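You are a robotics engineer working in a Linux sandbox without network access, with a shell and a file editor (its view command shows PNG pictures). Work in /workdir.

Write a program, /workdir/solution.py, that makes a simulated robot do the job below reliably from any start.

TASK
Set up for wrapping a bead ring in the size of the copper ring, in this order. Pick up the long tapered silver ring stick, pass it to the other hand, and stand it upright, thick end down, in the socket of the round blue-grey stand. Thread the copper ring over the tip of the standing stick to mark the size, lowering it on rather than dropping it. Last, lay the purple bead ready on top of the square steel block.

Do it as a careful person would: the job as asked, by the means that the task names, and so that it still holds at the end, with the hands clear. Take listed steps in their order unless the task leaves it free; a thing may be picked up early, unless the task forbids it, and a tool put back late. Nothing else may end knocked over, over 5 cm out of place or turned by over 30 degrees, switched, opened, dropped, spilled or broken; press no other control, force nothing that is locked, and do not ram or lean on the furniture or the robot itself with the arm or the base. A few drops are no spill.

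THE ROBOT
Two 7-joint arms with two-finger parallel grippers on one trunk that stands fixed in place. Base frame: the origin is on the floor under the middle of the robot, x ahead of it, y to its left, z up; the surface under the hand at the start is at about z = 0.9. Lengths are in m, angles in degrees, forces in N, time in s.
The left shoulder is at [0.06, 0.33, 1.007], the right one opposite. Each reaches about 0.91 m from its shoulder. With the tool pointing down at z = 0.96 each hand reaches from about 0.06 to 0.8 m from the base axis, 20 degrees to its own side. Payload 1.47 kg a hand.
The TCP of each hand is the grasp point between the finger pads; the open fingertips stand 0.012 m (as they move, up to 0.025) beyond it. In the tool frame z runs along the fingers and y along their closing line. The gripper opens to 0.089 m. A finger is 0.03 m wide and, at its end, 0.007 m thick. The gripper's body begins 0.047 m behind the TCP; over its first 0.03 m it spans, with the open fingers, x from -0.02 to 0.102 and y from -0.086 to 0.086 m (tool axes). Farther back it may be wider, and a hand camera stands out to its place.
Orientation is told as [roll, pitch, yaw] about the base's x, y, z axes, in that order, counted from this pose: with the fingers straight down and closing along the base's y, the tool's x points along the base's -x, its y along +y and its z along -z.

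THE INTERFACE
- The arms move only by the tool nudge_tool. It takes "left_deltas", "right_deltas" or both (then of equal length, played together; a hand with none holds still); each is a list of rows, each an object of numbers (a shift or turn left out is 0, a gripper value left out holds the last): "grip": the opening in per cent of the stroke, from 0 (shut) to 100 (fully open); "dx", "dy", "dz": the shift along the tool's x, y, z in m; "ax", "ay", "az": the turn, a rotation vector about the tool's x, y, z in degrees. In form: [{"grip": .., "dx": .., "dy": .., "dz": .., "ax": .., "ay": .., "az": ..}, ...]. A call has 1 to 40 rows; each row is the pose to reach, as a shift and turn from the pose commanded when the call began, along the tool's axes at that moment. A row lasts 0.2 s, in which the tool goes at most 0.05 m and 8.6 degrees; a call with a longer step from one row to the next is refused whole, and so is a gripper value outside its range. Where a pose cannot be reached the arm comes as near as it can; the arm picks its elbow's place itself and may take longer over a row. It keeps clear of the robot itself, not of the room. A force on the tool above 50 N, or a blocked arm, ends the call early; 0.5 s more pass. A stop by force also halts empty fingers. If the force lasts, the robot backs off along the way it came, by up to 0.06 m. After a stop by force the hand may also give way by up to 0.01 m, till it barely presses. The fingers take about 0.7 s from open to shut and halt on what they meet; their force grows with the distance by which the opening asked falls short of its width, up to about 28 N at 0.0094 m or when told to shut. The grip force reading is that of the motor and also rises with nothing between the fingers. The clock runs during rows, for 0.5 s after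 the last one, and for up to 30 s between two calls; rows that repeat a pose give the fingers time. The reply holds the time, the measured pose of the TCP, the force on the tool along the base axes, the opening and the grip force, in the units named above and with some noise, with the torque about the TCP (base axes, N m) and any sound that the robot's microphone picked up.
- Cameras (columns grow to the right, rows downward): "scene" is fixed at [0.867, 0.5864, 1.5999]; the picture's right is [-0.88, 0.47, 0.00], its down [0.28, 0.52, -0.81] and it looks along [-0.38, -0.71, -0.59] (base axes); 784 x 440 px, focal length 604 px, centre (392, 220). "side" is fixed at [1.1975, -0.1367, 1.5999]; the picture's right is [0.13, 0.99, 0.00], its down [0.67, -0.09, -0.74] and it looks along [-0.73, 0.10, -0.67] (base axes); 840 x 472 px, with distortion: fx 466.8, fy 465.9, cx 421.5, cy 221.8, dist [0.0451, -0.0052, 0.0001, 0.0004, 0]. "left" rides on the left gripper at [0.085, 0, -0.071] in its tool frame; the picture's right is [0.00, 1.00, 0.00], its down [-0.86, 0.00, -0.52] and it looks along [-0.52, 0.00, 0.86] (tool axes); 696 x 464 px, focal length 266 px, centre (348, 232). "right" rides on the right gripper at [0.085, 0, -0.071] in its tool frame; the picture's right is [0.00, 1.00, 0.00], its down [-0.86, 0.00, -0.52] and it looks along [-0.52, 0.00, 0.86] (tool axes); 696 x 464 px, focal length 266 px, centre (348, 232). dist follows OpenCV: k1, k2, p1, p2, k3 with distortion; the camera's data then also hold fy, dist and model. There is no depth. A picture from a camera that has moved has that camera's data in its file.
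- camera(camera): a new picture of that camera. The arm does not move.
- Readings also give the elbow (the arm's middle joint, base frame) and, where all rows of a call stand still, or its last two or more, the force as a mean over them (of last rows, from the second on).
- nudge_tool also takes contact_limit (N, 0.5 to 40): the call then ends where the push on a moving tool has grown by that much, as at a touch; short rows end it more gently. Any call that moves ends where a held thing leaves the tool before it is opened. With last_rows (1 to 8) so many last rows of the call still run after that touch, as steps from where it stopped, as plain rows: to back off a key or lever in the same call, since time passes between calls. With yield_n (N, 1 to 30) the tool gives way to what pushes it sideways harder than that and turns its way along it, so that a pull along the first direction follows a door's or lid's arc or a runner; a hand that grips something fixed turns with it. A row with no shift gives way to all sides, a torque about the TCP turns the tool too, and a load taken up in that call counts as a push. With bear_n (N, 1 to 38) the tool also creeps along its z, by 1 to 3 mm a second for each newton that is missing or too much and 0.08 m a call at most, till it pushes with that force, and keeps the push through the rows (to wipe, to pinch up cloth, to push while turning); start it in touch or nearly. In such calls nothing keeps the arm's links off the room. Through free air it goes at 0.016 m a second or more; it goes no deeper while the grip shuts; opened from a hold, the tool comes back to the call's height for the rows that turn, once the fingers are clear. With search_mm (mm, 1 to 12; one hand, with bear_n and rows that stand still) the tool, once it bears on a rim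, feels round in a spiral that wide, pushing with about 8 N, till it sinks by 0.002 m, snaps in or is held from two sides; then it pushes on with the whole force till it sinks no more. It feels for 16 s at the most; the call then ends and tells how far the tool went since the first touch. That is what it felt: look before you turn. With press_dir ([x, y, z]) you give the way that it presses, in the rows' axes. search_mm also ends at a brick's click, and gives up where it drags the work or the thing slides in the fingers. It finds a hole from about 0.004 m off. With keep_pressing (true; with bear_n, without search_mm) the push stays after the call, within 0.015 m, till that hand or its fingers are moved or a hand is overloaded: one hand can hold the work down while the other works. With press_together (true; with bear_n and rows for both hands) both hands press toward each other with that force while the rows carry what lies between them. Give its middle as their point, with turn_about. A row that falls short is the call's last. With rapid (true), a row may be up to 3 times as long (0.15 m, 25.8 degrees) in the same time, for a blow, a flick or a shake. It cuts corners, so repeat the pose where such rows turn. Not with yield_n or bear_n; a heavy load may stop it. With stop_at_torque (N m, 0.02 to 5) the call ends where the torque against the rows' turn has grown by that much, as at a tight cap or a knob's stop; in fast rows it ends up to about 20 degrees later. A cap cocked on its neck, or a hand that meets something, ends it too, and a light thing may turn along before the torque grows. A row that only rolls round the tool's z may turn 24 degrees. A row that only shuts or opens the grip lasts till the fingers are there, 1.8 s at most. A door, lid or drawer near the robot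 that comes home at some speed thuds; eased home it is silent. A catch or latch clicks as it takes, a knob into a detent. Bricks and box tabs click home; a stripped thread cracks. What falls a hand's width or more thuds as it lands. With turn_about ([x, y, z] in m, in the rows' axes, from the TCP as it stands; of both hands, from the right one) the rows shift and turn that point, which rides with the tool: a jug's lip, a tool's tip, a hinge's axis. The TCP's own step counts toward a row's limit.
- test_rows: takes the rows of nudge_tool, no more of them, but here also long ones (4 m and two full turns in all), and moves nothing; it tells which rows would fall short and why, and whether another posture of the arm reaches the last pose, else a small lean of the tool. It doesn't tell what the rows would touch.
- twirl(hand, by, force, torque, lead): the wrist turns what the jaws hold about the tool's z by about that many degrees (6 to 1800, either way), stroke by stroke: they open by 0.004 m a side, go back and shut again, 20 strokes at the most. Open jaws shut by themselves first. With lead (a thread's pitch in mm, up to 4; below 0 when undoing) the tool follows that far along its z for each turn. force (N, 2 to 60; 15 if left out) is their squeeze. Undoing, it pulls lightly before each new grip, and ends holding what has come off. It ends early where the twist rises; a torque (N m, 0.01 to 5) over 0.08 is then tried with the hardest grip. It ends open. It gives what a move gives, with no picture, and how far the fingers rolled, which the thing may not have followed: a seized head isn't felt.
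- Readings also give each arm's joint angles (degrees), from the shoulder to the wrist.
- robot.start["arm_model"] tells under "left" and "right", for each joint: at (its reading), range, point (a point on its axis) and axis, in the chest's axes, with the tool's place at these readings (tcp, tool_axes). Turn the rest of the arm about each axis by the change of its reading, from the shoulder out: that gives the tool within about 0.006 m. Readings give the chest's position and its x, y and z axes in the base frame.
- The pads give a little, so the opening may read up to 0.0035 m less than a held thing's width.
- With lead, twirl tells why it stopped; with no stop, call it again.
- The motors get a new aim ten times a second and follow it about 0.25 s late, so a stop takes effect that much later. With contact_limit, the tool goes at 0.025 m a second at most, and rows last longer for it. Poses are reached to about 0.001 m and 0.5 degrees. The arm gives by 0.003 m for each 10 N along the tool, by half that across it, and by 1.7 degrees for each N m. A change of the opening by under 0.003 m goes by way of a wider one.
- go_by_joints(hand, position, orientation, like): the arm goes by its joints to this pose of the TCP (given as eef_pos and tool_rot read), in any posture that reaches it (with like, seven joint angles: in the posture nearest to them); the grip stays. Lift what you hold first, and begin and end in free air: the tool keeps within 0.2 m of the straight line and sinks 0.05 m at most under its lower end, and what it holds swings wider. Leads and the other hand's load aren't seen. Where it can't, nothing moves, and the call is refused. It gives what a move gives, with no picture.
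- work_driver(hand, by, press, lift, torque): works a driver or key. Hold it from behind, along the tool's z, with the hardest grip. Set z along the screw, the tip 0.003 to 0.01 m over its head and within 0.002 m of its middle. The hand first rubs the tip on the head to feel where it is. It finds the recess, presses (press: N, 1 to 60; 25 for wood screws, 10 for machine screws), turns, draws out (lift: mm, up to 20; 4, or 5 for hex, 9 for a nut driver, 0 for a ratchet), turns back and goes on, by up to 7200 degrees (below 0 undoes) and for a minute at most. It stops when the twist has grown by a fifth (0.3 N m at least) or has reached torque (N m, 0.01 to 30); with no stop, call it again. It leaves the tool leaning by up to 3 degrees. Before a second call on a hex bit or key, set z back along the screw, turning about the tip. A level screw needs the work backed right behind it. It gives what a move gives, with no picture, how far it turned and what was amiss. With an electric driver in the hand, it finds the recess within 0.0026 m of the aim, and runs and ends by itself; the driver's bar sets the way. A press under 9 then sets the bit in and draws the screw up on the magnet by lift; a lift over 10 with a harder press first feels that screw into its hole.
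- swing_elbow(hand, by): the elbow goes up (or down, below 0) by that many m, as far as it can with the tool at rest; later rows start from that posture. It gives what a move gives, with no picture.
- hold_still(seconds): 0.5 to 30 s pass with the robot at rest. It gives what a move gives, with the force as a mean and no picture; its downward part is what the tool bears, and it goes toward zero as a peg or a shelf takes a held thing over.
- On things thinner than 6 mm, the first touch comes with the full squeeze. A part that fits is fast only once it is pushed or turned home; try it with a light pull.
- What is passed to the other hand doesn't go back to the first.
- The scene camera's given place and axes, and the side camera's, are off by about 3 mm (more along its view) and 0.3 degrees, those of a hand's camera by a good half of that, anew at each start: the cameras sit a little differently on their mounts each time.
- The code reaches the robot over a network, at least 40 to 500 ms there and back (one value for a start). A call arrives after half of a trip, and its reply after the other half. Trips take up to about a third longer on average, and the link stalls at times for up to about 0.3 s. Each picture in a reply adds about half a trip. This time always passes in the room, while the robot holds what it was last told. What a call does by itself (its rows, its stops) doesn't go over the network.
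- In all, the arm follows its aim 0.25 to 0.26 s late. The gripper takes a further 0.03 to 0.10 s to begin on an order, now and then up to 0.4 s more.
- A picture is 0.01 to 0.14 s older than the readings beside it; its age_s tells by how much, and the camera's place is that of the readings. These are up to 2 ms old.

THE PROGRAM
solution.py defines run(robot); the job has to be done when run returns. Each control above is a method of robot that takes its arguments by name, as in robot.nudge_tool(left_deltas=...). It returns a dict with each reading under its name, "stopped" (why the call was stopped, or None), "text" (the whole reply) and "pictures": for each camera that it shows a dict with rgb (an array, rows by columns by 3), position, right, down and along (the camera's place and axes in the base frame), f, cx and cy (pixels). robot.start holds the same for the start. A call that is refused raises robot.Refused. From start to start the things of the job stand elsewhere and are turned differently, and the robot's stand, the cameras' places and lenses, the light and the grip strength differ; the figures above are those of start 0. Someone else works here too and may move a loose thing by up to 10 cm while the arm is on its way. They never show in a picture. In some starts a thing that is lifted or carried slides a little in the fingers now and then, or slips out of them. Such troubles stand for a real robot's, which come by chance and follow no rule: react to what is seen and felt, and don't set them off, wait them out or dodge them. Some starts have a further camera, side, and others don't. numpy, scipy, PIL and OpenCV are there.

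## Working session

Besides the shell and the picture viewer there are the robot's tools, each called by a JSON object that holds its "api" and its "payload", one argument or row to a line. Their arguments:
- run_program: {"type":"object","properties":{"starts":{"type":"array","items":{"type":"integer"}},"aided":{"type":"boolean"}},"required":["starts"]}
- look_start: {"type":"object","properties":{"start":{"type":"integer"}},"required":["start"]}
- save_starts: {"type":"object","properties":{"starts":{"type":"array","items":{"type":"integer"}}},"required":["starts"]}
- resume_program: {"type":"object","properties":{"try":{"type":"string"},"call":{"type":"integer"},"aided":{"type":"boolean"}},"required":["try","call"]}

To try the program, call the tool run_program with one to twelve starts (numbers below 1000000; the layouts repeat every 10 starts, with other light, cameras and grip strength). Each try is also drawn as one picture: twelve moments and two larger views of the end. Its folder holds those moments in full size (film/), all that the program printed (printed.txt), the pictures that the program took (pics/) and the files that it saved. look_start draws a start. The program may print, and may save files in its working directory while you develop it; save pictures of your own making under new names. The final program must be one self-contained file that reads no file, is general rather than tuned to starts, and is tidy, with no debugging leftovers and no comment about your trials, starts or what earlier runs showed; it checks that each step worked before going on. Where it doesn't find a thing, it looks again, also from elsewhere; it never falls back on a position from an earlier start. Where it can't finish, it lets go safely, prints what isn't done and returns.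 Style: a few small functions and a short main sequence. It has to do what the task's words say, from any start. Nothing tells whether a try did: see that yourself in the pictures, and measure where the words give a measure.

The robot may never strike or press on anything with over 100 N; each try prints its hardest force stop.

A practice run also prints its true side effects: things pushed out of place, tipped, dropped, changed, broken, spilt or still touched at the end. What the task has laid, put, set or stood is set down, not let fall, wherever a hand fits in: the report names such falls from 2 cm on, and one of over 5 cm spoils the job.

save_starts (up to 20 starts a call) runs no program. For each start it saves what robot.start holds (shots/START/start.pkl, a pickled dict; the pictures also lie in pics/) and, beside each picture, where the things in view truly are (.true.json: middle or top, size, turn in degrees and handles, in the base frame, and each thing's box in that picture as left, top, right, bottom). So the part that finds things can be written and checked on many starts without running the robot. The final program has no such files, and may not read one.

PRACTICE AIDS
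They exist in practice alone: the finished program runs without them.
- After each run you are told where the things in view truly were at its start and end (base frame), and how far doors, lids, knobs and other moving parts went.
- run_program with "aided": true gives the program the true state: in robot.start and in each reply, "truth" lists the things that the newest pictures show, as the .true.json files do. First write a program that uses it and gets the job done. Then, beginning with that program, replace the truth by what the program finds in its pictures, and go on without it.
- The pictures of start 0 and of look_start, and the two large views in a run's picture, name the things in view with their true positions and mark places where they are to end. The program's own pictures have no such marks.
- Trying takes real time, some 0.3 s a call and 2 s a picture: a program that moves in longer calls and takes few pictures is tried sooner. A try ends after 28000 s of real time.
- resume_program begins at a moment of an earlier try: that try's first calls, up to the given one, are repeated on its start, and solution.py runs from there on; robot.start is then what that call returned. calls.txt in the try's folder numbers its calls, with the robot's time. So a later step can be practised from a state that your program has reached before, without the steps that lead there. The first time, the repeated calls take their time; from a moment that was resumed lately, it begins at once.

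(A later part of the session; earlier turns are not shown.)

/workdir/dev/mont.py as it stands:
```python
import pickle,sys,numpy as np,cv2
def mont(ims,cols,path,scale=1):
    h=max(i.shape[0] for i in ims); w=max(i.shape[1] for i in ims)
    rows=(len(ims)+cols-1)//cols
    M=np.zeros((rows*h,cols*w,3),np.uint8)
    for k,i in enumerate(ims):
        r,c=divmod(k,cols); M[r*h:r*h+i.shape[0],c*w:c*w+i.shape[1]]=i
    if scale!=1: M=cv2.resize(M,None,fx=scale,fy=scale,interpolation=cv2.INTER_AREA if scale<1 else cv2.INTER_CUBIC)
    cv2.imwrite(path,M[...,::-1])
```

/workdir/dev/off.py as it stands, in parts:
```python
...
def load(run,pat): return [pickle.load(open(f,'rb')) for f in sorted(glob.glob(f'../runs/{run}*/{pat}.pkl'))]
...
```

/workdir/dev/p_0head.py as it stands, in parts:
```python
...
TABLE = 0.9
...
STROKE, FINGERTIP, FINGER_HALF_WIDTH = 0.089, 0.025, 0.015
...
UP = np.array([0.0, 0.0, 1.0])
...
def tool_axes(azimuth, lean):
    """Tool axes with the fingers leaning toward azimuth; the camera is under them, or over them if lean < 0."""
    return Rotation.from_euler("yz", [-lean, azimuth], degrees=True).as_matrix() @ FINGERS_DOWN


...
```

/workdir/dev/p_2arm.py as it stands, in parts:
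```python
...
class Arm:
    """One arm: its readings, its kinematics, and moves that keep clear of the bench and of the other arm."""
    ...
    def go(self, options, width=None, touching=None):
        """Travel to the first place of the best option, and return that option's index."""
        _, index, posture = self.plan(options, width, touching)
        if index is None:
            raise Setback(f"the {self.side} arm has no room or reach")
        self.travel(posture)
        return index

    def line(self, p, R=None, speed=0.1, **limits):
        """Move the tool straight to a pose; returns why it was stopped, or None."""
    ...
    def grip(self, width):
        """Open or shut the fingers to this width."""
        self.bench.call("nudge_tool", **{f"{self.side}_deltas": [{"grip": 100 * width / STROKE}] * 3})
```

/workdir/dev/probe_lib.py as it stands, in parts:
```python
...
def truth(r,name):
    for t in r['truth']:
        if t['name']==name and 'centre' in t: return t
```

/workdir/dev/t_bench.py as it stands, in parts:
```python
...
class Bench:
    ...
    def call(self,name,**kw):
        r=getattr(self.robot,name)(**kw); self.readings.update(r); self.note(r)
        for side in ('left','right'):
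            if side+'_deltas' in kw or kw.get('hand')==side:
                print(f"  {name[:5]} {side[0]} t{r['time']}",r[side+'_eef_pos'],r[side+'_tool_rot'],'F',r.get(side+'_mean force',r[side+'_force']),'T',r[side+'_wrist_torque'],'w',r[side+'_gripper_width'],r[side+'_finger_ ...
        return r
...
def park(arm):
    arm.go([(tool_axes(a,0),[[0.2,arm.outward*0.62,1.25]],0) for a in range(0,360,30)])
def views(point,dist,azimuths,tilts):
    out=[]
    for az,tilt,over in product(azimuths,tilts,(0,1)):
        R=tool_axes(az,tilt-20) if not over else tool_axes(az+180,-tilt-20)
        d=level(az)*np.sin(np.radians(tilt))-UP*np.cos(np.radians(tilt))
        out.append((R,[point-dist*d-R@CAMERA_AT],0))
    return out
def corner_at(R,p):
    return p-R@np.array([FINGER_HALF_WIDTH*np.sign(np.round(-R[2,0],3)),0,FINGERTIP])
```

View /workdir/start0/pics/000_scene.png

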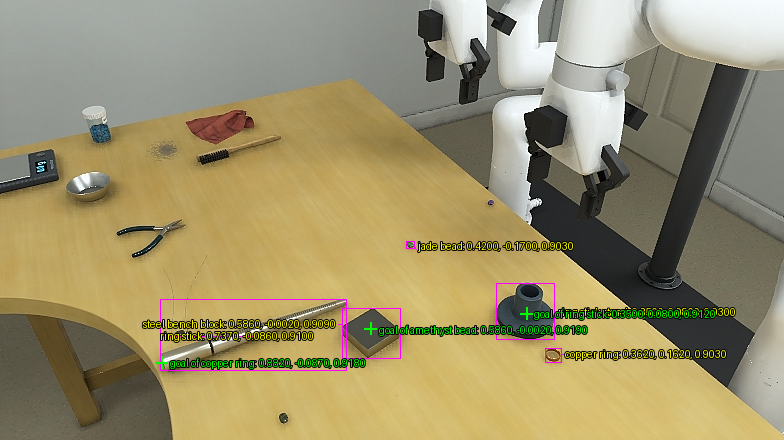

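```bash
cd /workdir; ls shots/0 shots/0/pics; python3 - <<'E'
import json,glob
for i in range(10):
    d={}
    for f in glob.glob(f'shots/{i}/pics/*.true.json'):
        j=json.load(open(f))
        j=j if isinstance(j,list) else j.get('things',j)
        for t in j:
            if 'centre' in t: d[t['name']]=t
    if i==0:
        for k,t in d.items(): print(k,{a:b for a,b in t.items() if a not in('name',)})
    print(i,[(k[:8],[round(x,3) for x in d[k]['centre'][:2]]) for k in d if k in ('ring stick','ring stick stand','copper ring','amethyst bead','steel bench block')])
E
```

```text
shots/0:
pics
start.pkl

shots/0/pics:
000_left.json
000_left.png
000_left.true.json
000_right.json
000_right.png
000_right.true.json
000_scene.json
000_scene.png
000_scene.true.json
000_side.json
000_side.png
000_side.true.json
ring stick {'centre': [0.737, -0.086, 0.91], 'size': [0.025, 0.025, 0.29], 'yaw': 90.0, 'tilt': 92, 'foot_top_z': [0.891, 0.929], 'box': [240, 340, 259, 388]}
copper ring {'centre': [0.362, 0.162, 0.903], 'size': [0.023, 0.023, 0.006], 'yaw': -112.0, 'tilt': 0, 'foot_top_z': [0.9, 0.906], 'box': [369, 132, 387, 151]}
amethyst bead {'centre': [0.206, -0.213, 0.903], 'size': [0.015, 0.011, 0.006], 'yaw': -151.0, 'tilt': 0, 'foot_top_z': [0.9, 0.906]}
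ring stick stand {'centre': [0.35, 0.08, 0.93], 'size': [0.09, 0.09, 0.06], 'yaw': -90.0, 'tilt': 0, 'foot_top_z': [0.9, 0.96], 'box': [275, 91, 349, 169]}
jade bead {'centre': [0.42, -0.17, 0.903], 'size': [0.015, 0.011, 0.006], 'yaw': -90.0, 'tilt': 0, 'foot_top_z': [0.9, 0.906], 'box': [129, 180, 142, 189]}
steel bench block {'centre': [0.586, -0.002, 0.909], 'size': [0.064, 0.064, 0.019], 'yaw': 13.0, 'tilt': 0, 'foot_top_z': [0.9, 0.919], 'box': [246, 259, 298, 300]}
0 [('ring sti', [0.737, -0.086]), ('copper r', [0.362, 0.162]), ('amethyst', [0.206, -0.213]), ('ring sti', [0.35, 0.08]), ('steel be', [0.586, -0.002])]
1 [('ring sti', [0.787, -0.236]), ('copper r', [0.454, 0.058]), ('amethyst', [0.417, -0.375]), ('ring sti', [0.4, -0.07]), ('steel be', [0.711, -0.11])]
2 [('ring sti', [0.737, -0.086]), ('copper r', [0.289, 0.252]), ('amethyst', [0.272, -0.245]), ('ring sti', [0.35, 0.08]), ('steel be', [0.534, -0.078])]
3 [('ring sti', [0.787, 0.264]), ('copper r', [0.477, 0.375]), ('amethyst', [0.439, 0.223]), ('ring sti', [0.4, 0.43]), ('steel be', [0.612, 0.072])]
4 [('ring sti', [0.787, -0.136]), ('copper r', [0.29, 0.192]), ('amethyst', [0.486, 0.036]), ('ring sti', [0.4, 0.03]), ('steel be', [0.52, -0.04])]
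5 [('ring sti', [0.737, -0.086]), ('copper r', [0.305, 0.24]), ('amethyst', [0.202, -0.151]), ('ring sti', [0.35, 0.08]), ('steel be', [0.619, 0.124])]
6 [('ring sti', [0.737, -0.086]), ('copper r', [0.4, 0.234]), ('amethyst', [0.263, 0.05]), ('ring sti', [0.35, 0.08]), ('steel be', [0.496, -0.239])]
7 [('ring sti', [0.787, -0.236]), ('copper r', [0.259, -0.099]), ('amethyst', [0.369, -0.165]), ('ring sti', [0.4, -0.07]), ('steel be', [0.581, -0.174])]
8 [('ring sti', [0.737, -0.086]), ('copper r', [0.378, 0.192]), ('amethyst', [0.212, -0.161]), ('ring sti', [0.35, 0.08]), ('steel be', [0.493, -0.223])]
9 [('ring sti', [0.787, -0.236]), ('copper r', [0.41, 0.218]), ('amethyst', [0.442, -0.434]), ('ring sti', [0.4, -0.07]), ('steel be', [0.504, -0.067])]
```

```bash
cd /workdir/dev; cat > p5.py <<'E'
def run(robot):
    b=Bench(robot); L,Rr=b.arms
    def snap(arm,tag):
        r=b.call('camera',camera=arm.side); b.n+=1
        pickle.dump(dict(pic=r['pictures'][arm.side],side=arm.side,truth=dict(b.truth),r={k:v for k,v in b.readings.items() if k not in('pictures','truth','text') and not isinstance(v,dict)}),open(f's{b.n:02d}_{tag}.pkl','wb'))
    for arm in b.arms: arm.go(views(np.array([.33,arm.outward*.27,TABLE]),.38,[0],[0]))
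    for arm in b.arms: snap(arm,'survey')
    for arm in b.arms: arm.go(views(np.array([.68,arm.outward*.24,TABLE]),.38,[0,90,-90],[0,10]))
    for arm in b.arms: snap(arm,'survey')
    c=lambda n: np.array([*b.truth[n]['centre'][:2],TABLE])
    stand=c('ring stick stand'); block=c('steel bench block')
    b.P={'stand':np.array([[*stand[:2],.045,.912],[*stand[:2],.02,.96]]),'block':np.array([[*block[:2],.045,.919]])}
    for arm in b.arms: park(arm)
    last=None
    for name,tag,d in (('ring stick','stick',.24),('steel bench block','block',.2),('ring stick stand','stand',.24),('copper ring','ring',.18),('amethyst bead','bead',.18)):
        if name not in b.truth: print('MISSING',name); continue
        p=c(name); arm=L if p[1]>0 else Rr
        if last not in (None,arm): park(last)
        last=arm
        arm.go(views(p+np.r_[np.random.default_rng().normal(size=2)*.01,0],d,range(0,360,30),(0,10,20))); snap(arm,tag)
        p=c(name)
        try:
            if tag=='stick':
                g=p+[-.005,0,.0015]; arm.grip(.05)
                arm.go([(tool_axes(180,-l),[corner_at(tool_axes(180,-l),g)+UP*h for h in (.06,0)],abs(l)/40) for l in (15,20,25,30,35,40)],.05,'stick')
            elif tag=='ring':
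                arm.grip(.04); arm.go([(tool_axes(az,44),[corner_at(tool_axes(az,44),p)+h*UP for h in (.06,.001)],0) for az in range(0,360,10)],.04,'ring')
            elif tag=='bead':
                arm.grip(.035); yaw=b.truth[name]['yaw']; arm.go([(tool_axes(az,0),[p+(FINGERTIP+h)*UP for h in (.05,.001)],0) for az in (yaw,yaw+180)],.035,'bead')
            else: continue
            snap(arm,tag+'hover'); arm.line(arm.p+.06*UP); arm.grip(.089)
        except Setback as e: print('SETBACK',tag,e)
E
cat p_0head.py p_1see.py p_2arm.py armmodel.py t_bench.py p5.py > ../solution.py; python3 -c "import ast;ast.parse(open('../solution.py').read())"
```

```text
(no output)
```

{"api": "run_program", "payload": {
  "starts": [10,11],
  "aided": true
}}

```text
start 10: the program ran to its end; ended at 76 s after 49 calls; force stops 0; side effects: none; picture: runs/008_start10/film.png
truly, at the start (base frame, m): ring stick middle [0.737, -0.086, 0.91], turned 90.0 degrees; ring stick stand socket top [0.35, 0.08, 0.912], turned -90.0 degrees; copper ring middle [0.362, 0.162, 0.903], turned -112.0 degrees; amethyst bead middle [0.206, -0.213, 0.903], turned -151.0 degrees; steel bench block top [0.586, -0.002, 0.919], turned 5.0 degrees; ring stick stand middle [0.35, 0.08, 0.93], turned -90.0 degrees; jade bead middle [0.42, -0.17, 0.903], turned -90.0 degrees; steel bench block middle [0.586, -0.002, 0.909], turned 13.0 degrees
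truly, at the end (base frame, m): ring stick middle [0.737, -0.086, 0.91], turned 90.0 degrees; ring stick stand socket top [0.35, 0.08, 0.912], turned -90.0 degrees; copper ring middle [0.362, 0.162, 0.903], turned -112.0 degrees; amethyst bead middle [0.206, -0.213, 0.903], turned -151.0 degrees; steel bench block top [0.586, -0.002, 0.919], turned 5.0 degrees; jade bead middle [0.42, -0.17, 0.903], turned -90.0 degrees; ring stick stand middle [0.35, 0.08, 0.93], turned -90.0 degrees
truly, parts that move: wire nippers handle turns from 20 (shut) to 0 (open) degrees: 20 at the start, 20 to 20 on the way, 20 at the end; green ring box lid turns from 0 (shut) to 95 (open) degrees: -0 at the start, -0 to -0 on the way, -0 at the end; chain-nose pliers handle turns from 34 (shut) to 0 (open) degrees: 34 at the start, 34 to 34 on the way, 34 at the end
, -0.6181, 1.249] [-0.3, -0.3, 89.8] F [0.6, -0.3, 0.3] T [0.0, 0.01, 0.0] w 0.0889 0.1 q [ -1 -29 -37  87 -18 115  48]  
  go_by l t45.4 [0.3509, 0.0866, 1.0551] [0.1, 0.0, 150.2] F [0.3, 0.0, -0.7] T [-0.03, 0.0, -0.05] w 0.0886 0.1 q [ 46 -20  -5 122  -2  78  12]  
  go_by l t48.2 [0.3354, 0.1577, 0.9983] [0.2, 0.1, 120.0] F [0.2, 0.8, 0.0] T [0.02, 0.01, 0.0] w 0.0886 0.0 q [ 46 -30 -12 139  -6  71 -22]  
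  nudge l t50.0 [0.3354, 0.1577, 0.9983] [0.2, 0.1, 120.0] F [0.0, -0.22, 0.0] T [0.01, -0.03, -0.01] w 0.04 0.1 q [ 46 -30 -12 139  -6  71 -22]  
  go_by l t52.4 [0.3485, 0.1893, 0.9737] [18.2, -22.4, -155.5] F [0.8, -0.3, -0.8] T [-0.02, 0.06, 0.01] w 0.04 0.1 q [ 30 -27 -20 143  20  70  33]  
  go_by l t53.9 [0.3635, 0.1684, 0.9889] [0.3, -44.1, -100.2] F [0.5, 0.2, -0.1] T [0.04, 0.03, 0.0] w 0.04 0.0 q [ 25 -27 -21 146  38  68  69]  
  nudge l t55.7 [0.363, 0.1683, 1.049] [0.2, -44.0, -100.1] F [-0.23, -0.17, 0.21] T [0.01, -0.01, -0.02] w 0.04 0.0 q [ 24 -30 -19 139  36  75  76]  
  nudge l t57.3 [0.363, 0.1683, 1.0489] [0.2, -44.0, -100.1] F [-0.13, 0.0, 0.05] T [-0.03, -0.04, -0.01] w 0.0887 0.0 q [ 24 -30 -19 139  36  75  76]  
  go_by l t59.0 [0.3742, 0.3986, 1.15] [3.7, -22.0, -91.9] F [-0.6, -0.7, -0.1] T [-0.01, 0.01, 0.01] w 0.0887 0.0 q [ 14 -30 -29 113   8  95  77]  
  go_by l t60.3 [0.2002, 0.6197, 1.2502] [0.3, -0.2, -59.9] F [0.7, -0.2, 0.2] T [0.01, 0.02, -0.05] w 0.0887 0.0 q [  0 -29 -38  87 -19 115  78]  
  go_by r t63.1 [0.3445, -0.3439, 1.1474] [3.8, 5.6, 94.5] F [0.4, 0.4, -0.8] T [-0.01, 0.04, 0.01] w 0.0889 0.0 q [ 16 -32  -9 115 -10 101  93]  
  go_by r t64.9 [0.2204, -0.1587, 0.984] [0.2, 19.9, 90.2] F [-0.5, 0.1, -0.1] T [0.01, 0.02, 0.01] w 0.0889 0.0 q [ 37 -36  17 144  -3  86 140]  
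  nudge r t66.7 [0.2206, -0.1588, 0.9842] [0.2, 19.9, 90.2] F [0.0, -0.06, 0.05] T [0.01, -0.03, 0.02] w 0.035 0.1 q [ 37 -36  17 144  -3  86 140]  
  go_by r t69.8 [0.2172, -0.1949, 0.9865] [9.0, 5.7, 148.7] F [-0.1, 0.9, 0.9] T [-0.02, 0.01, 0.03] w 0.035 0.1 q [ 38 -50   9 152  -1  85  75]  
  go_by r t71.9 [0.2058, -0.2126, 0.9754] [-0.1, 0.0, -150.9] F [0.1, -0.3, -0.4] T [-0.01, 0.0, 0.02] w 0.035 0.0 q [ 41 -63  -2 160  -1  83  11]  
  nudge r t73.9 [0.2064, -0.2131, 1.0355] [0.0, 0.0, -151.0] F [-0.03, 0.27, 0.26] T [-0.03, -0.01, -0.01] w 0.035 0.0 q [ 41 -60  -1 149  -1  91  11]  
  nudge r t75.5 [0.2063, -0.2131, 1.0354] [0.0, 0.0, -151.0] F [0.04, -0.16, -0.01] T [0.01, 0.03, 0.0] w 0.0883 0.2 q [ 41 -60  -1 149  -1  91  11]

start 11: the program ran to its end; ended at 74 s after 48 calls; force stops 0; side effects: none; picture: runs/008_start11/film.png
truly, at the start (base frame, m): ring stick middle [0.787, -0.236, 0.91], turned 90.0 degrees; ring stick stand socket top [0.4, -0.07, 0.912], turned -90.0 degrees; copper ring middle [0.454, 0.058, 0.903], turned 124.0 degrees; amethyst bead middle [0.417, -0.375, 0.903], turned -11.0 degrees; steel bench block top [0.711, -0.11, 0.919], turned -77.0 degrees; ring stick stand middle [0.4, -0.07, 0.93], turned -90.0 degrees; jade bead middle [0.47, -0.32, 0.903], turned -90.0 degrees
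truly, at the end (base frame, m): ring stick middle [0.787, -0.236, 0.91], turned 90.0 degrees; ring stick stand socket top [0.4, -0.07, 0.912], turned -90.0 degrees; copper ring middle [0.454, 0.058, 0.903], turned 124.0 degrees; amethyst bead middle [0.417, -0.375, 0.903], turned -11.0 degrees; steel bench block top [0.711, -0.11, 0.919], turned -77.0 degrees; jade bead middle [0.47, -0.32, 0.903], turned -90.0 degrees; ring stick stand middle [0.4, -0.07, 0.93], turned -90.0 degrees; steel bench block middle [0.711, -0.11, 0.909], turned -69.0 degrees
truly, parts that move: green ring box lid turns from 0 (shut) to 95 (open) degrees: -0 at the start, -0 to -0 on the way, -0 at the end; wire nippers handle turns from 20 (shut) to 0 (open) degrees: 20 at the start, 20 to 20 on the way, 20 at the end; chain-nose pliers handle turns from 34 (shut) to 0 (open) degrees: 34 at the start, 34 to 34 on the way, 34 at the end
0.1] T [0.0, 0.0, 0.03] w 0.0889 0.0 q [  10   24    1   80   26  106 -138]  
  go_by r t43.6 [0.4518, -0.43, 1.1535] [-3.3, 15.3, -58.2] F [0.1, 0.3, -0.4] T [0.0, -0.02, 0.0] w 0.0889 0.0 q [  -6    0  -13   84    8  109 -140]  
  go_by r t45.0 [0.1986, -0.62, 1.2502] [0.3, -0.1, -90.1] F [0.1, 0.4, 0.2] T [-0.02, -0.06, -0.02] w 0.0889 0.1 q [ -20  -23  -28   88  -11  112 -141]  
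  go_by l t46.6 [0.4569, 0.3977, 1.1613] [-4.9, 3.3, -167.6] F [0.0, -0.6, 0.3] T [0.0, -0.02, -0.01] w 0.089 0.2 q [ 12 -15 -15 101  -9  91  10]  
  go_by l t47.9 [0.4536, 0.0848, 0.9984] [-0.4, -0.1, 149.8] F [0.0, -0.1, 0.2] T [0.02, 0.02, -0.01] w 0.089 0.0 q [ 29  -2   3 114   0  68   2]  
  nudge l t50.7 [0.4521, 0.0864, 0.9978] [-0.2, 0.1, 149.9] F [-0.02, -0.02, -0.21] T [-0.01, -0.03, -0.02] w 0.0398 0.1 q [ 29  -3   3 115   0  68   2]  
  go_by l t53.1 [0.4579, 0.0635, 0.9886] [0.1, -44.0, -119.9] F [-0.5, 0.2, 0.3] T [0.02, 0.0, 0.02] w 0.0398 0.1 q [ 19   7  -4 112  44  79  59]  
  nudge l t54.8 [0.4565, 0.0639, 1.0485] [0.3, -43.9, -120.1] F [-0.03, 0.13, 0.03] T [0.01, 0.0, 0.01] w 0.0398 0.0 q [ 18   4  -4 106  42  86  64]  
  nudge l t56.4 [0.4565, 0.0638, 1.0484] [0.3, -44.0, -120.1] F [0.16, 0.27, 0.26] T [0.03, 0.02, 0.03] w 0.0889 0.0 q [ 18   4  -4 106  42  86  64]  
  go_by l t58.9 [0.4448, 0.3725, 1.1623] [5.1, -17.0, -114.7] F [0.6, -0.4, -1.2] T [0.01, -0.06, -0.02] w 0.0889 0.0 q [  3 -11 -17  96  14 100  54]  
  go_by l t60.4 [0.1988, 0.6198, 1.2512] [0.1, -0.2, -89.8] F [0.1, -0.1, 0.6] T [0.0, -0.03, -0.03] w 0.0889 0.0 q [ -6 -27 -36  87 -16 115  45]  
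  go_by r t63.0 [0.4494, -0.4272, 0.9847] [0.0, 20.2, -60.1] F [-0.4, 0.8, 0.3] T [0.01, 0.03, 0.01] w 0.0889 0.1 q [  -3   -1  -18  114   12   83 -144]  
  nudge r t65.4 [0.4495, -0.4257, 0.984] [0.0, 20.2, -60.1] F [-0.3, -0.09, 0.04] T [-0.02, 0.0, -0.03] w 0.0352 0.0 q [  -3   -1  -18  115   12   83 -144]  
  go_by r t68.0 [0.4319, -0.3995, 0.9797] [-10.2, 3.2, -126.1] F [0.4, -0.2, 0.2] T [0.01, -0.02, -0.03] w 0.0352 0.1 q [ -3 -12 -10 126   5  74 -69]  
  go_by r t70.2 [0.4164, -0.3749, 0.975] [0.1, 0.2, 169.2] F [0.5, -0.8, 0.6] T [0.0, -0.04, 0.03] w 0.0352 0.1 q [ -2 -22  -5 137  -2  64   6]  
  nudge r t71.9 [0.4167, -0.3754, 1.0356] [0.1, 0.2, 169.3] F [-0.25, 0.14, 0.17] T [0.02, -0.05, 0.02] w 0.0352 0.1 q [ -2 -24  -4 128  -2  75   5]  
  nudge r t73.5 [0.4167, -0.3754, 1.0355] [0.1, 0.1, 169.2] F [0.29, -0.02, 0.3] T [0.01, -0.03, -0.01] w 0.0879 0.0 q [ -2 -24  -4 128  -2  75   5]
```

```bash
cd /workdir/dev; sed -i 's/^def run(robot):/def run(robot):\n    import io,contextlib\n    with contextlib.redirect_stdout(open("log.txt","w")): run2(robot)\ndef run2(robot):/' p5.py; cat p_0head.py p_1see.py p_2arm.py armmodel.py t_bench.py p5.py > ../solution.py
```

```text
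(no output)
```

{"api": "run_program", "payload": {
  "starts": [12,13,14,15,16,17,18,19,20,21,22,23],
  "aided": true
}}

```text
start 12: the program ran to its end; ended at 74 s after 47 calls; force stops 0; side effects: none; picture: runs/009_start12/film.png
truly, at the start (base frame, m): ring stick middle [0.737, -0.086, 0.91], turned 90.0 degrees; ring stick stand socket top [0.35, 0.08, 0.912], turned -90.0 degrees; copper ring middle [0.289, 0.252, 0.903], turned 166.0 degrees; amethyst bead middle [0.272, -0.245, 0.903], turned 155.0 degrees; steel bench block top [0.534, -0.078, 0.919], turned -40.0 degrees; ring stick stand middle [0.35, 0.08, 0.93], turned -90.0 degrees; jade bead middle [0.42, -0.17, 0.903], turned -90.0 degrees; steel bench block middle [0.534, -0.078, 0.909], turned -32.0 degrees
truly, at the end (base frame, m): ring stick middle [0.737, -0.086, 0.91], turned 90.0 degrees; ring stick stand socket top [0.35, 0.08, 0.912], turned -90.0 degrees; copper ring middle [0.289, 0.252, 0.903], turned 166.0 degrees; amethyst bead middle [0.272, -0.245, 0.903], turned 155.0 degrees; steel bench block top [0.534, -0.078, 0.919], turned -40.0 degrees; jade bead middle [0.42, -0.17, 0.903], turned -90.0 degrees; steel bench block middle [0.534, -0.078, 0.909], turned -32.0 degrees; ring stick stand middle [0.35, 0.08, 0.93], turned -90.0 degrees
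truly, parts that move: wire nippers handle turns from 20 (shut) to 0 (open) degrees: 20 at the start, 20 to 20 on the way, 20 at the end; green ring box lid turns from 0 (shut) to 95 (open) degrees: -0 at the start, -0 to -0 on the way, -0 at the end; chain-nose pliers handle turns from 34 (shut) to 0 (open) degrees: 34 at the start, 34 to 34 on the way, 34 at the end

start 13: the program ran to its end; ended at 63 s after 44 calls; force stops 0; side effects: none; picture: runs/009_start13/film.png
truly, at the start (base frame, m): ring stick middle [0.787, 0.264, 0.91], turned 90.0 degrees; ring stick stand socket top [0.4, 0.43, 0.912], turned -90.0 degrees; copper ring middle [0.477, 0.375, 0.903], turned 62.0 degrees; amethyst bead middle [0.439, 0.223, 0.903], turned 49.0 degrees; steel bench block top [0.612, 0.072, 0.919], turned -132.0 degrees; ring stick stand middle [0.4, 0.43, 0.93], turned -90.0 degrees; jade bead middle [0.47, 0.18, 0.903], turned -90.0 degrees; steel bench block middle [0.612, 0.072, 0.909], turned -124.0 degrees
truly, at the end (base frame, m): ring stick middle [0.787, 0.264, 0.91], turned 90.0 degrees; ring stick stand socket top [0.4, 0.43, 0.912], turned -90.0 degrees; copper ring middle [0.477, 0.375, 0.903], turned 62.0 degrees; amethyst bead middle [0.439, 0.223, 0.903], turned 49.0 degrees; steel bench block top [0.612, 0.072, 0.919], turned -132.0 degrees; jade bead middle [0.47, 0.18, 0.903], turned -90.0 degrees; ring stick stand middle [0.4, 0.43, 0.93], turned -90.0 degrees; steel bench block middle [0.612, 0.072, 0.909], turned -124.0 degrees; stone bead middle [0.808, 0.428, 0.903], turned -94.0 degrees
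truly, parts that move: measuring drawer slides from 0 (shut) to 340 (open) mm: 0 at the start, 0 to 0 on the way, 0 at the end; chain-nose pliers handle turns from 34 (shut) to 0 (open) degrees: 34 at the start, 34 to 34 on the way, 34 at the end; wire nippers handle turns from 20 (shut) to 0 (open) degrees: 20 at the start, 20 to 20 on the way, 20 at the end; green ring box lid turns from 0 (shut) to 95 (open) degrees: -0 at the start, -0 to -0 on the way, -0 at the end

start 14: the program ran to its end; ended at 64 s after 45 calls; force stops 0; side effects: none; picture: runs/009_start14/film.png
truly, at the start (base frame, m): ring stick middle [0.787, -0.136, 0.91], turned 90.0 degrees; ring stick stand socket top [0.4, 0.03, 0.912], turned -90.0 degrees; copper ring middle [0.29, 0.192, 0.903], turned 49.0 degrees; amethyst bead middle [0.486, 0.036, 0.903], turned -116.0 degrees; steel bench block top [0.52, -0.04, 0.919], turned 98.0 degrees; ring stick stand middle [0.4, 0.03, 0.93], turned -90.0 degrees; steel bench block middle [0.52, -0.04, 0.909], turned 106.0 degrees; jade bead middle [0.47, -0.22, 0.903], turned -90.0 degrees
truly, at the end (base frame, m): ring stick middle [0.787, -0.136, 0.91], turned 90.0 degrees; ring stick stand socket top [0.4, 0.03, 0.912], turned -90.0 degrees; copper ring middle [0.29, 0.192, 0.903], turned 49.0 degrees; amethyst bead middle [0.486, 0.036, 0.903], turned -116.0 degrees; steel bench block top [0.52, -0.04, 0.919], turned 98.0 degrees; ring stick stand middle [0.4, 0.03, 0.93], turned -90.0 degrees; steel bench block middle [0.52, -0.04, 0.909], turned 106.0 degrees; jade bead middle [0.47, -0.22, 0.903], turned -90.0 degrees; stone bead middle [0.807, 0.028, 0.903], turned -94.0 degrees; brass wire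 spool middle [0.802, 0.27, 0.911], turned -90.0 degrees; wire nippers handle middle [0.855, 0.176, 0.907], turned to 20.0 degrees (shut 20.0, open 0.0); wire nippers middle [0.875, 0.145, 0.907], turned -142.0 degrees
truly, parts that move: wire nippers handle turns from 20 (shut) to 0 (open) degrees: 20 at the start, 20 to 20 on the way, 20 at the end; green ring box lid turns from 0 (shut) to 95 (open) degrees: -0 at the start, -0 to -0 on the way, -0 at the end; chain-nose pliers handle turns from 34 (shut) to 0 (open) degrees: 34 at the start, 34 to 34 on the way, 34 at the end

start 15: the program ran to its end; ended at 73 s after 48 calls; force stops 0; side effects: none; picture: runs/009_start15/film.png
truly, at the start (base frame, m): ring stick middle [0.737, -0.086, 0.91], turned 90.0 degrees; ring stick stand socket top [0.35, 0.08, 0.912], turned -90.0 degrees; copper ring middle [0.305, 0.24, 0.903], turned -123.0 degrees; amethyst bead middle [0.202, -0.151, 0.903], turned -113.0 degrees; steel bench block top [0.619, 0.124, 0.919], turned 119.0 degrees; jade bead middle [0.42, -0.17, 0.903], turned -90.0 degrees; ring stick stand middle [0.35, 0.08, 0.93], turned -90.0 degrees; steel bench block middle [0.619, 0.124, 0.909], turned 127.0 degrees
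truly, at the end (base frame, m): ring stick middle [0.737, -0.086, 0.91], turned 90.0 degrees; ring stick stand socket top [0.35, 0.08, 0.912], turned -90.0 degrees; copper ring middle [0.305, 0.24, 0.903], turned -123.0 degrees; amethyst bead middle [0.202, -0.151, 0.903], turned -113.0 degrees; steel bench block top [0.619, 0.124, 0.919], turned 119.0 degrees; jade bead middle [0.42, -0.17, 0.903], turned -90.0 degrees; ring stick stand middle [0.35, 0.08, 0.93], turned -90.0 degrees
truly, parts that move: wire nippers handle turns from 20 (shut) to 0 (open) degrees: 20 at the start, 20 to 20 on the way, 20 at the end; green ring box lid turns from 0 (shut) to 95 (open) degrees: -0 at the start, -0 to -0 on the way, -0 at the end; chain-nose pliers handle turns from 34 (shut) to 0 (open) degrees: 34 at the start, 34 to 34 on the way, 34 at the end

start 16: the program ran to its end; ended at 70 s after 46 calls; force stops 0; side effects: none; picture: runs/009_start16/film.png
truly, at the start (base frame, m): ring stick middle [0.737, -0.086, 0.91], turned 90.0 degrees; ring stick stand socket top [0.35, 0.08, 0.912], turned -90.0 degrees; copper ring middle [0.4, 0.234, 0.903], turned -14.0 degrees; amethyst bead middle [0.263, 0.05, 0.903], turned 36.0 degrees; steel bench block top [0.496, -0.239, 0.919], turned -51.0 degrees; jade bead middle [0.42, -0.17, 0.903], turned -90.0 degrees; steel bench block middle [0.496, -0.239, 0.909], turned -43.0 degrees; ring stick stand middle [0.35, 0.08, 0.93], turned -90.0 degrees
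truly, at the end (base frame, m): ring stick middle [0.737, -0.086, 0.91], turned 90.0 degrees; ring stick stand socket top [0.35, 0.08, 0.912], turned -90.0 degrees; copper ring middle [0.4, 0.234, 0.903], turned -14.0 degrees; amethyst bead middle [0.263, 0.05, 0.903], turned 36.0 degrees; steel bench block top [0.496, -0.239, 0.919], turned -51.0 degrees; ring stick stand middle [0.35, 0.08, 0.93], turned -90.0 degrees; jade bead middle [0.42, -0.17, 0.903], turned -90.0 degrees; steel bench block middle [0.496, -0.239, 0.909], turned -43.0 degrees
truly, parts that move: wire nippers handle turns from 20 (shut) to 0 (open) degrees: 20 at the start, 20 to 20 on the way, 20 at the end; green ring box lid turns from 0 (shut) to 95 (open) degrees: -0 at the start, -0 to -0 on the way, -0 at the end; chain-nose pliers handle turns from 34 (shut) to 0 (open) degrees: 34 at the start, 34 to 34 on the way, 34 at the end

start 17: the program ran to its end; ended at 76 s after 43 calls; force stops 0; side effects: none; picture: runs/009_start17/film.png
truly, at the start (base frame, m): ring stick middle [0.787, -0.236, 0.91], turned 90.0 degrees; ring stick stand socket top [0.4, -0.07, 0.912], turned -90.0 degrees; copper ring middle [0.259, -0.099, 0.903], turned 152.0 degrees; amethyst bead middle [0.369, -0.165, 0.903], turned 146.0 degrees; steel bench block top [0.581, -0.174, 0.919], turned -163.0 degrees; ring stick stand middle [0.4, -0.07, 0.93], turned -90.0 degrees; jade bead middle [0.47, -0.32, 0.903], turned -90.0 degrees; steel bench block middle [0.581, -0.174, 0.909], turned -155.0 degrees
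truly, at the end (base frame, m): ring stick middle [0.787, -0.236, 0.91], turned 90.0 degrees; ring stick stand socket top [0.4, -0.07, 0.912], turned -90.0 degrees; copper ring middle [0.259, -0.099, 0.903], turned 152.0 degrees; amethyst bead middle [0.369, -0.165, 0.903], turned 146.0 degrees; steel bench block top [0.581, -0.174, 0.919], turned -163.0 degrees; ring stick stand middle [0.4, -0.07, 0.93], turned -90.0 degrees; jade bead middle [0.47, -0.32, 0.903], turned -90.0 degrees; steel bench block middle [0.581, -0.174, 0.909], turned -155.0 degrees
truly, parts that move: rings drawer slides from 0 (shut) to 340 (open) mm: 0 at the start, 0 to 0 on the way, 0 at the end; green ring box lid turns from 0 (shut) to 95 (open) degrees: -0 at the start, -0 to -0 on the way, -0 at the end; wire nippers handle turns from 20 (shut) to 0 (open) degrees: 20 at the start, 20 to 20 on the way, 20 at the end; chain-nose pliers handle turns from 34 (shut) to 0 (open) degrees: 34 at the start, 34 to 34 on the way, 34 at the end

start 18: the program ran to its end; ended at 80 s after 49 calls; force stops 0; side effects: none; picture: runs/009_start18/film.png
truly, at the start (base frame, m): ring stick middle [0.737, -0.086, 0.91], turned 90.0 degrees; ring stick stand socket top [0.35, 0.08, 0.912], turned -90.0 degrees; copper ring middle [0.378, 0.192, 0.903], turned 155.0 degrees; amethyst bead middle [0.212, -0.161, 0.903], turned 116.0 degrees; steel bench block top [0.493, -0.223, 0.919], turned -33.0 degrees; jade bead middle [0.42, -0.17, 0.903], turned -90.0 degrees; steel bench block middle [0.493, -0.223, 0.909], turned -25.0 degrees; ring stick stand middle [0.35, 0.08, 0.93], turned -90.0 degrees
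truly, at the end (base frame, m): ring stick middle [0.737, -0.086, 0.91], turned 90.0 degrees; ring stick stand socket top [0.35, 0.08, 0.912], turned -90.0 degrees; copper ring middle [0.378, 0.192, 0.903], turned 155.0 degrees; amethyst bead middle [0.212, -0.161, 0.903], turned 116.0 degrees; steel bench block top [0.493, -0.223, 0.919], turned -33.0 degrees; jade bead middle [0.42, -0.17, 0.903], turned -90.0 degrees; ring stick stand middle [0.35, 0.08, 0.93], turned -90.0 degrees; steel bench block middle [0.493, -0.223, 0.909], turned -25.0 degrees
truly, parts that move: wire nippers handle turns from 20 (shut) to 0 (open) degrees: 20 at the start, 20 to 20 on the way, 20 at the end; green ring box lid turns from 0 (shut) to 95 (open) degrees: -0 at the start, -0 to -0 on the way, -0 at the end; chain-nose pliers handle turns from 34 (shut) to 0 (open) degrees: 34 at the start, 34 to 34 on the way, 34 at the end

start 19: the program ran to its end; ended at 65 s after 47 calls; force stops 0; side effects: none; picture: runs/009_start19/film.png
truly, at the start (base frame, m): ring stick middle [0.787, -0.236, 0.91], turned 90.0 degrees; ring stick stand socket top [0.4, -0.07, 0.912], turned -90.0 degrees; copper ring middle [0.41, 0.218, 0.903], turned -128.0 degrees; amethyst bead middle [0.442, -0.434, 0.903], turned -145.0 degrees; steel bench block top [0.504, -0.067, 0.919], turned -2.0 degrees; ring stick stand middle [0.4, -0.07, 0.93], turned -90.0 degrees; jade bead middle [0.47, -0.32, 0.903], turned -90.0 degrees; steel bench block middle [0.504, -0.067, 0.909], turned 6.0 degrees
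truly, at the end (base frame, m): ring stick middle [0.787, -0.236, 0.91], turned 90.0 degrees; ring stick stand socket top [0.4, -0.07, 0.912], turned -90.0 degrees; copper ring middle [0.41, 0.218, 0.903], turned -128.0 degrees; amethyst bead middle [0.442, -0.434, 0.903], turned -145.0 degrees; steel bench block top [0.504, -0.067, 0.919], turned -2.0 degrees; jade bead middle [0.47, -0.32, 0.903], turned -90.0 degrees; ring stick stand middle [0.4, -0.07, 0.93], turned -90.0 degrees; steel bench block middle [0.504, -0.067, 0.909], turned 6.0 degrees
truly, parts that move: green ring box lid turns from 0 (shut) to 95 (open) degrees: -0 at the start, -0 to -0 on the way, -0 at the end; wire nippers handle turns from 20 (shut) to 0 (open) degrees: 20 at the start, 20 to 20 on the way, 20 at the end; chain-nose pliers handle turns from 34 (shut) to 0 (open) degrees: 34 at the start, 34 to 34 on the way, 34 at the end

start 20: the program ran to its end; ended at 86 s after 47 calls; force stops 0; side effects: none; picture: runs/009_start20/film.png
truly, at the start (base frame, m): ring stick middle [0.737, -0.086, 0.91], turned 90.0 degrees; ring stick stand socket top [0.35, 0.08, 0.912], turned -90.0 degrees; copper ring middle [0.362, 0.162, 0.903], turned -112.0 degrees; amethyst bead middle [0.206, -0.213, 0.903], turned -151.0 degrees; steel bench block top [0.586, -0.002, 0.919], turned 5.0 degrees; ring stick stand middle [0.35, 0.08, 0.93], turned -90.0 degrees; jade bead middle [0.42, -0.17, 0.903], turned -90.0 degrees; steel bench block middle [0.586, -0.002, 0.909], turned 13.0 degrees
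truly, at the end (base frame, m): ring stick middle [0.737, -0.086, 0.91], turned 90.0 degrees; ring stick stand socket top [0.35, 0.08, 0.912], turned -90.0 degrees; copper ring middle [0.362, 0.162, 0.903], turned -112.0 degrees; amethyst bead middle [0.206, -0.213, 0.903], turned -151.0 degrees; steel bench block top [0.586, -0.002, 0.919], turned 5.0 degrees; jade bead middle [0.42, -0.17, 0.903], turned -90.0 degrees; ring stick stand middle [0.35, 0.08, 0.93], turned -90.0 degrees
truly, parts that move: wire nippers handle turns from 20 (shut) to 0 (open) degrees: 20 at the start, 20 to 20 on the way, 20 at the end; green ring box lid turns from 0 (shut) to 95 (open) degrees: -0 at the start, -0 to -0 on the way, -0 at the end; chain-nose pliers handle turns from 34 (shut) to 0 (open) degrees: 34 at the start, 34 to 34 on the way, 34 at the end

start 21: the program ran to its end; ended at 74 s after 48 calls; force stops 0; side effects: none; picture: runs/009_start21/film.png
truly, at the start (base frame, m): ring stick middle [0.787, -0.236, 0.91], turned 90.0 degrees; ring stick stand socket top [0.4, -0.07, 0.912], turned -90.0 degrees; copper ring middle [0.454, 0.058, 0.903], turned 124.0 degrees; amethyst bead middle [0.417, -0.375, 0.903], turned -10.0 degrees; steel bench block top [0.711, -0.11, 0.919], turned -77.0 degrees; jade bead middle [0.47, -0.32, 0.903], turned -90.0 degrees; ring stick stand middle [0.4, -0.07, 0.93], turned -90.0 degrees
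truly, at the end (base frame, m): ring stick middle [0.787, -0.236, 0.91], turned 90.0 degrees; ring stick stand socket top [0.4, -0.07, 0.912], turned -90.0 degrees; copper ring middle [0.454, 0.058, 0.903], turned 124.0 degrees; amethyst bead middle [0.417, -0.375, 0.903], turned -10.0 degrees; steel bench block top [0.711, -0.11, 0.919], turned -77.0 degrees; jade bead middle [0.47, -0.32, 0.903], turned -90.0 degrees; ring stick stand middle [0.4, -0.07, 0.93], turned -90.0 degrees; steel bench block middle [0.711, -0.11, 0.909], turned -69.0 degrees
truly, parts that move: rings drawer slides from 0 (shut) to 340 (open) mm: 0 at the start, 0 to 0 on the way, 0 at the end; green ring box lid turns from 0 (shut) to 95 (open) degrees: -0 at the start, -0 to -0 on the way, -0 at the end; wire nippers handle turns from 20 (shut) to 0 (open) degrees: 20 at the start, 20 to 20 on the way, 20 at the end; chain-nose pliers handle turns from 34 (shut) to 0 (open) degrees: 34 at the start, 34 to 34 on the way, 34 at the end

start 22: the program ran to its end; ended at 80 s after 47 calls; force stops 0; side effects: none; picture: runs/009_start22/film.png
truly, at the start (base frame, m): ring stick middle [0.737, -0.086, 0.91], turned 90.0 degrees; ring stick stand socket top [0.35, 0.08, 0.912], turned -90.0 degrees; copper ring middle [0.289, 0.252, 0.903], turned 166.0 degrees; amethyst bead middle [0.272, -0.245, 0.903], turned 155.0 degrees; steel bench block top [0.534, -0.078, 0.919], turned -40.0 degrees; jade bead middle [0.42, -0.17, 0.903], turned -90.0 degrees; ring stick stand middle [0.35, 0.08, 0.93], turned -90.0 degrees; steel bench block middle [0.534, -0.078, 0.909], turned -32.0 degrees
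truly, at the end (base frame, m): ring stick middle [0.737, -0.086, 0.91], turned 90.0 degrees; ring stick stand socket top [0.35, 0.08, 0.912], turned -90.0 degrees; copper ring middle [0.289, 0.252, 0.903], turned 166.0 degrees; amethyst bead middle [0.272, -0.245, 0.903], turned 155.0 degrees; steel bench block top [0.534, -0.078, 0.919], turned -40.0 degrees; jade bead middle [0.42, -0.17, 0.903], turned -90.0 degrees; steel bench block middle [0.534, -0.078, 0.909], turned -32.0 degrees; ring stick stand middle [0.35, 0.08, 0.93], turned -90.0 degrees
truly, parts that move: wire nippers handle turns from 20 (shut) to 0 (open) degrees: 20 at the start, 20 to 20 on the way, 20 at the end; green ring box lid turns from 0 (shut) to 95 (open) degrees: -0 at the start, -0 to -0 on the way, -0 at the end; chain-nose pliers handle turns from 34 (shut) to 0 (open) degrees: 34 at the start, 34 to 34 on the way, 34 at the end

start 23: the program ran to its end; ended at 69 s after 44 calls; force stops 0; side effects: none; picture: runs/009_start23/film.png
truly, at the start (base frame, m): ring stick middle [0.787, 0.264, 0.91], turned 90.0 degrees; ring stick stand socket top [0.4, 0.43, 0.912], turned -90.0 degrees; copper ring middle [0.477, 0.375, 0.903], turned 62.0 degrees; amethyst bead middle [0.439, 0.223, 0.903], turned 49.0 degrees; steel bench block top [0.612, 0.072, 0.919], turned -132.0 degrees; ring stick stand middle [0.4, 0.43, 0.93], turned -90.0 degrees; jade bead middle [0.47, 0.18, 0.903], turned -90.0 degrees; steel bench block middle [0.612, 0.072, 0.909], turned -124.0 degrees
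truly, at the end (base frame, m): ring stick middle [0.787, 0.264, 0.91], turned 90.0 degrees; ring stick stand socket top [0.4, 0.43, 0.912], turned -90.0 degrees; copper ring middle [0.477, 0.375, 0.903], turned 62.0 degrees; amethyst bead middle [0.439, 0.223, 0.903], turned 49.0 degrees; steel bench block top [0.612, 0.072, 0.919], turned -132.0 degrees; jade bead middle [0.47, 0.18, 0.903], turned -90.0 degrees; ring stick stand middle [0.4, 0.43, 0.93], turned -90.0 degrees; steel bench block middle [0.612, 0.072, 0.909], turned -124.0 degrees; stone bead middle [0.807, 0.428, 0.903], turned -94.0 degrees
truly, parts that move: chain-nose pliers handle turns from 34 (shut) to 0 (open) degrees: 34 at the start, 34 to 34 on the way, 34 at the end; wire nippers handle turns from 20 (shut) to 0 (open) degrees: 20 at the start, 20 to 20 on the way, 20 at the end
```

```bash
cd /workdir/dev; cat ../runs/009_start*/log.txt | grep -E "SETBACK|MISSING"; cat > off2.py <<'E'
import pickle,json,glob,time,os
for f in ('p_0head.py','p_1see.py','p_2arm.py','armmodel.py'): exec(open(f).read())
from mont import mont
np.set_printoptions(precision=4,suppress=True,linewidth=170)
class FakeRobot:
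    def __init__(s,start): s.start=start
class FB:
    def __init__(s,i):
        s.robot=FakeRobot(pickle.load(open(f'../shots/{i}/start.pkl','rb'))); s.readings=dict(s.robot.start); s.arms=[Arm(s,'left'),Arm(s,'right')]
def rundir(i): return sorted(glob.glob(f'../runs/00[89]_start{i}')+glob.glob(f'../runs/010_start{i}'))[-1]
def shots(i,pat): return [pickle.load(open(f,'rb')) for f in sorted(glob.glob(f'{rundir(i)}/s*_{pat}.pkl'))]
E
cat > v1.py <<'E'
exec(open('off2.py').read())
ims=[]
for i in (10,13,17): ims+=[d['pic']['rgb'] for d in shots(i,'survey')]
mont(ims,4,'a.png',.7)
ims=[]
for i in (10,13,17,14): ims+=[d['pic']['rgb'] for t in ('stick','stickhover','block','stand') for d in shots(i,t)]
mont(ims,4,'b.png',.7)
ims=[]
for i in (10,13,17,14): ims+=[d['pic']['rgb'] for t in ('ring','ringhover','bead','beadhover') for d in shots(i,t)]
mont(ims,4,'c.png',.7)
E
python3 v1.py
```

```text
(no output)
```

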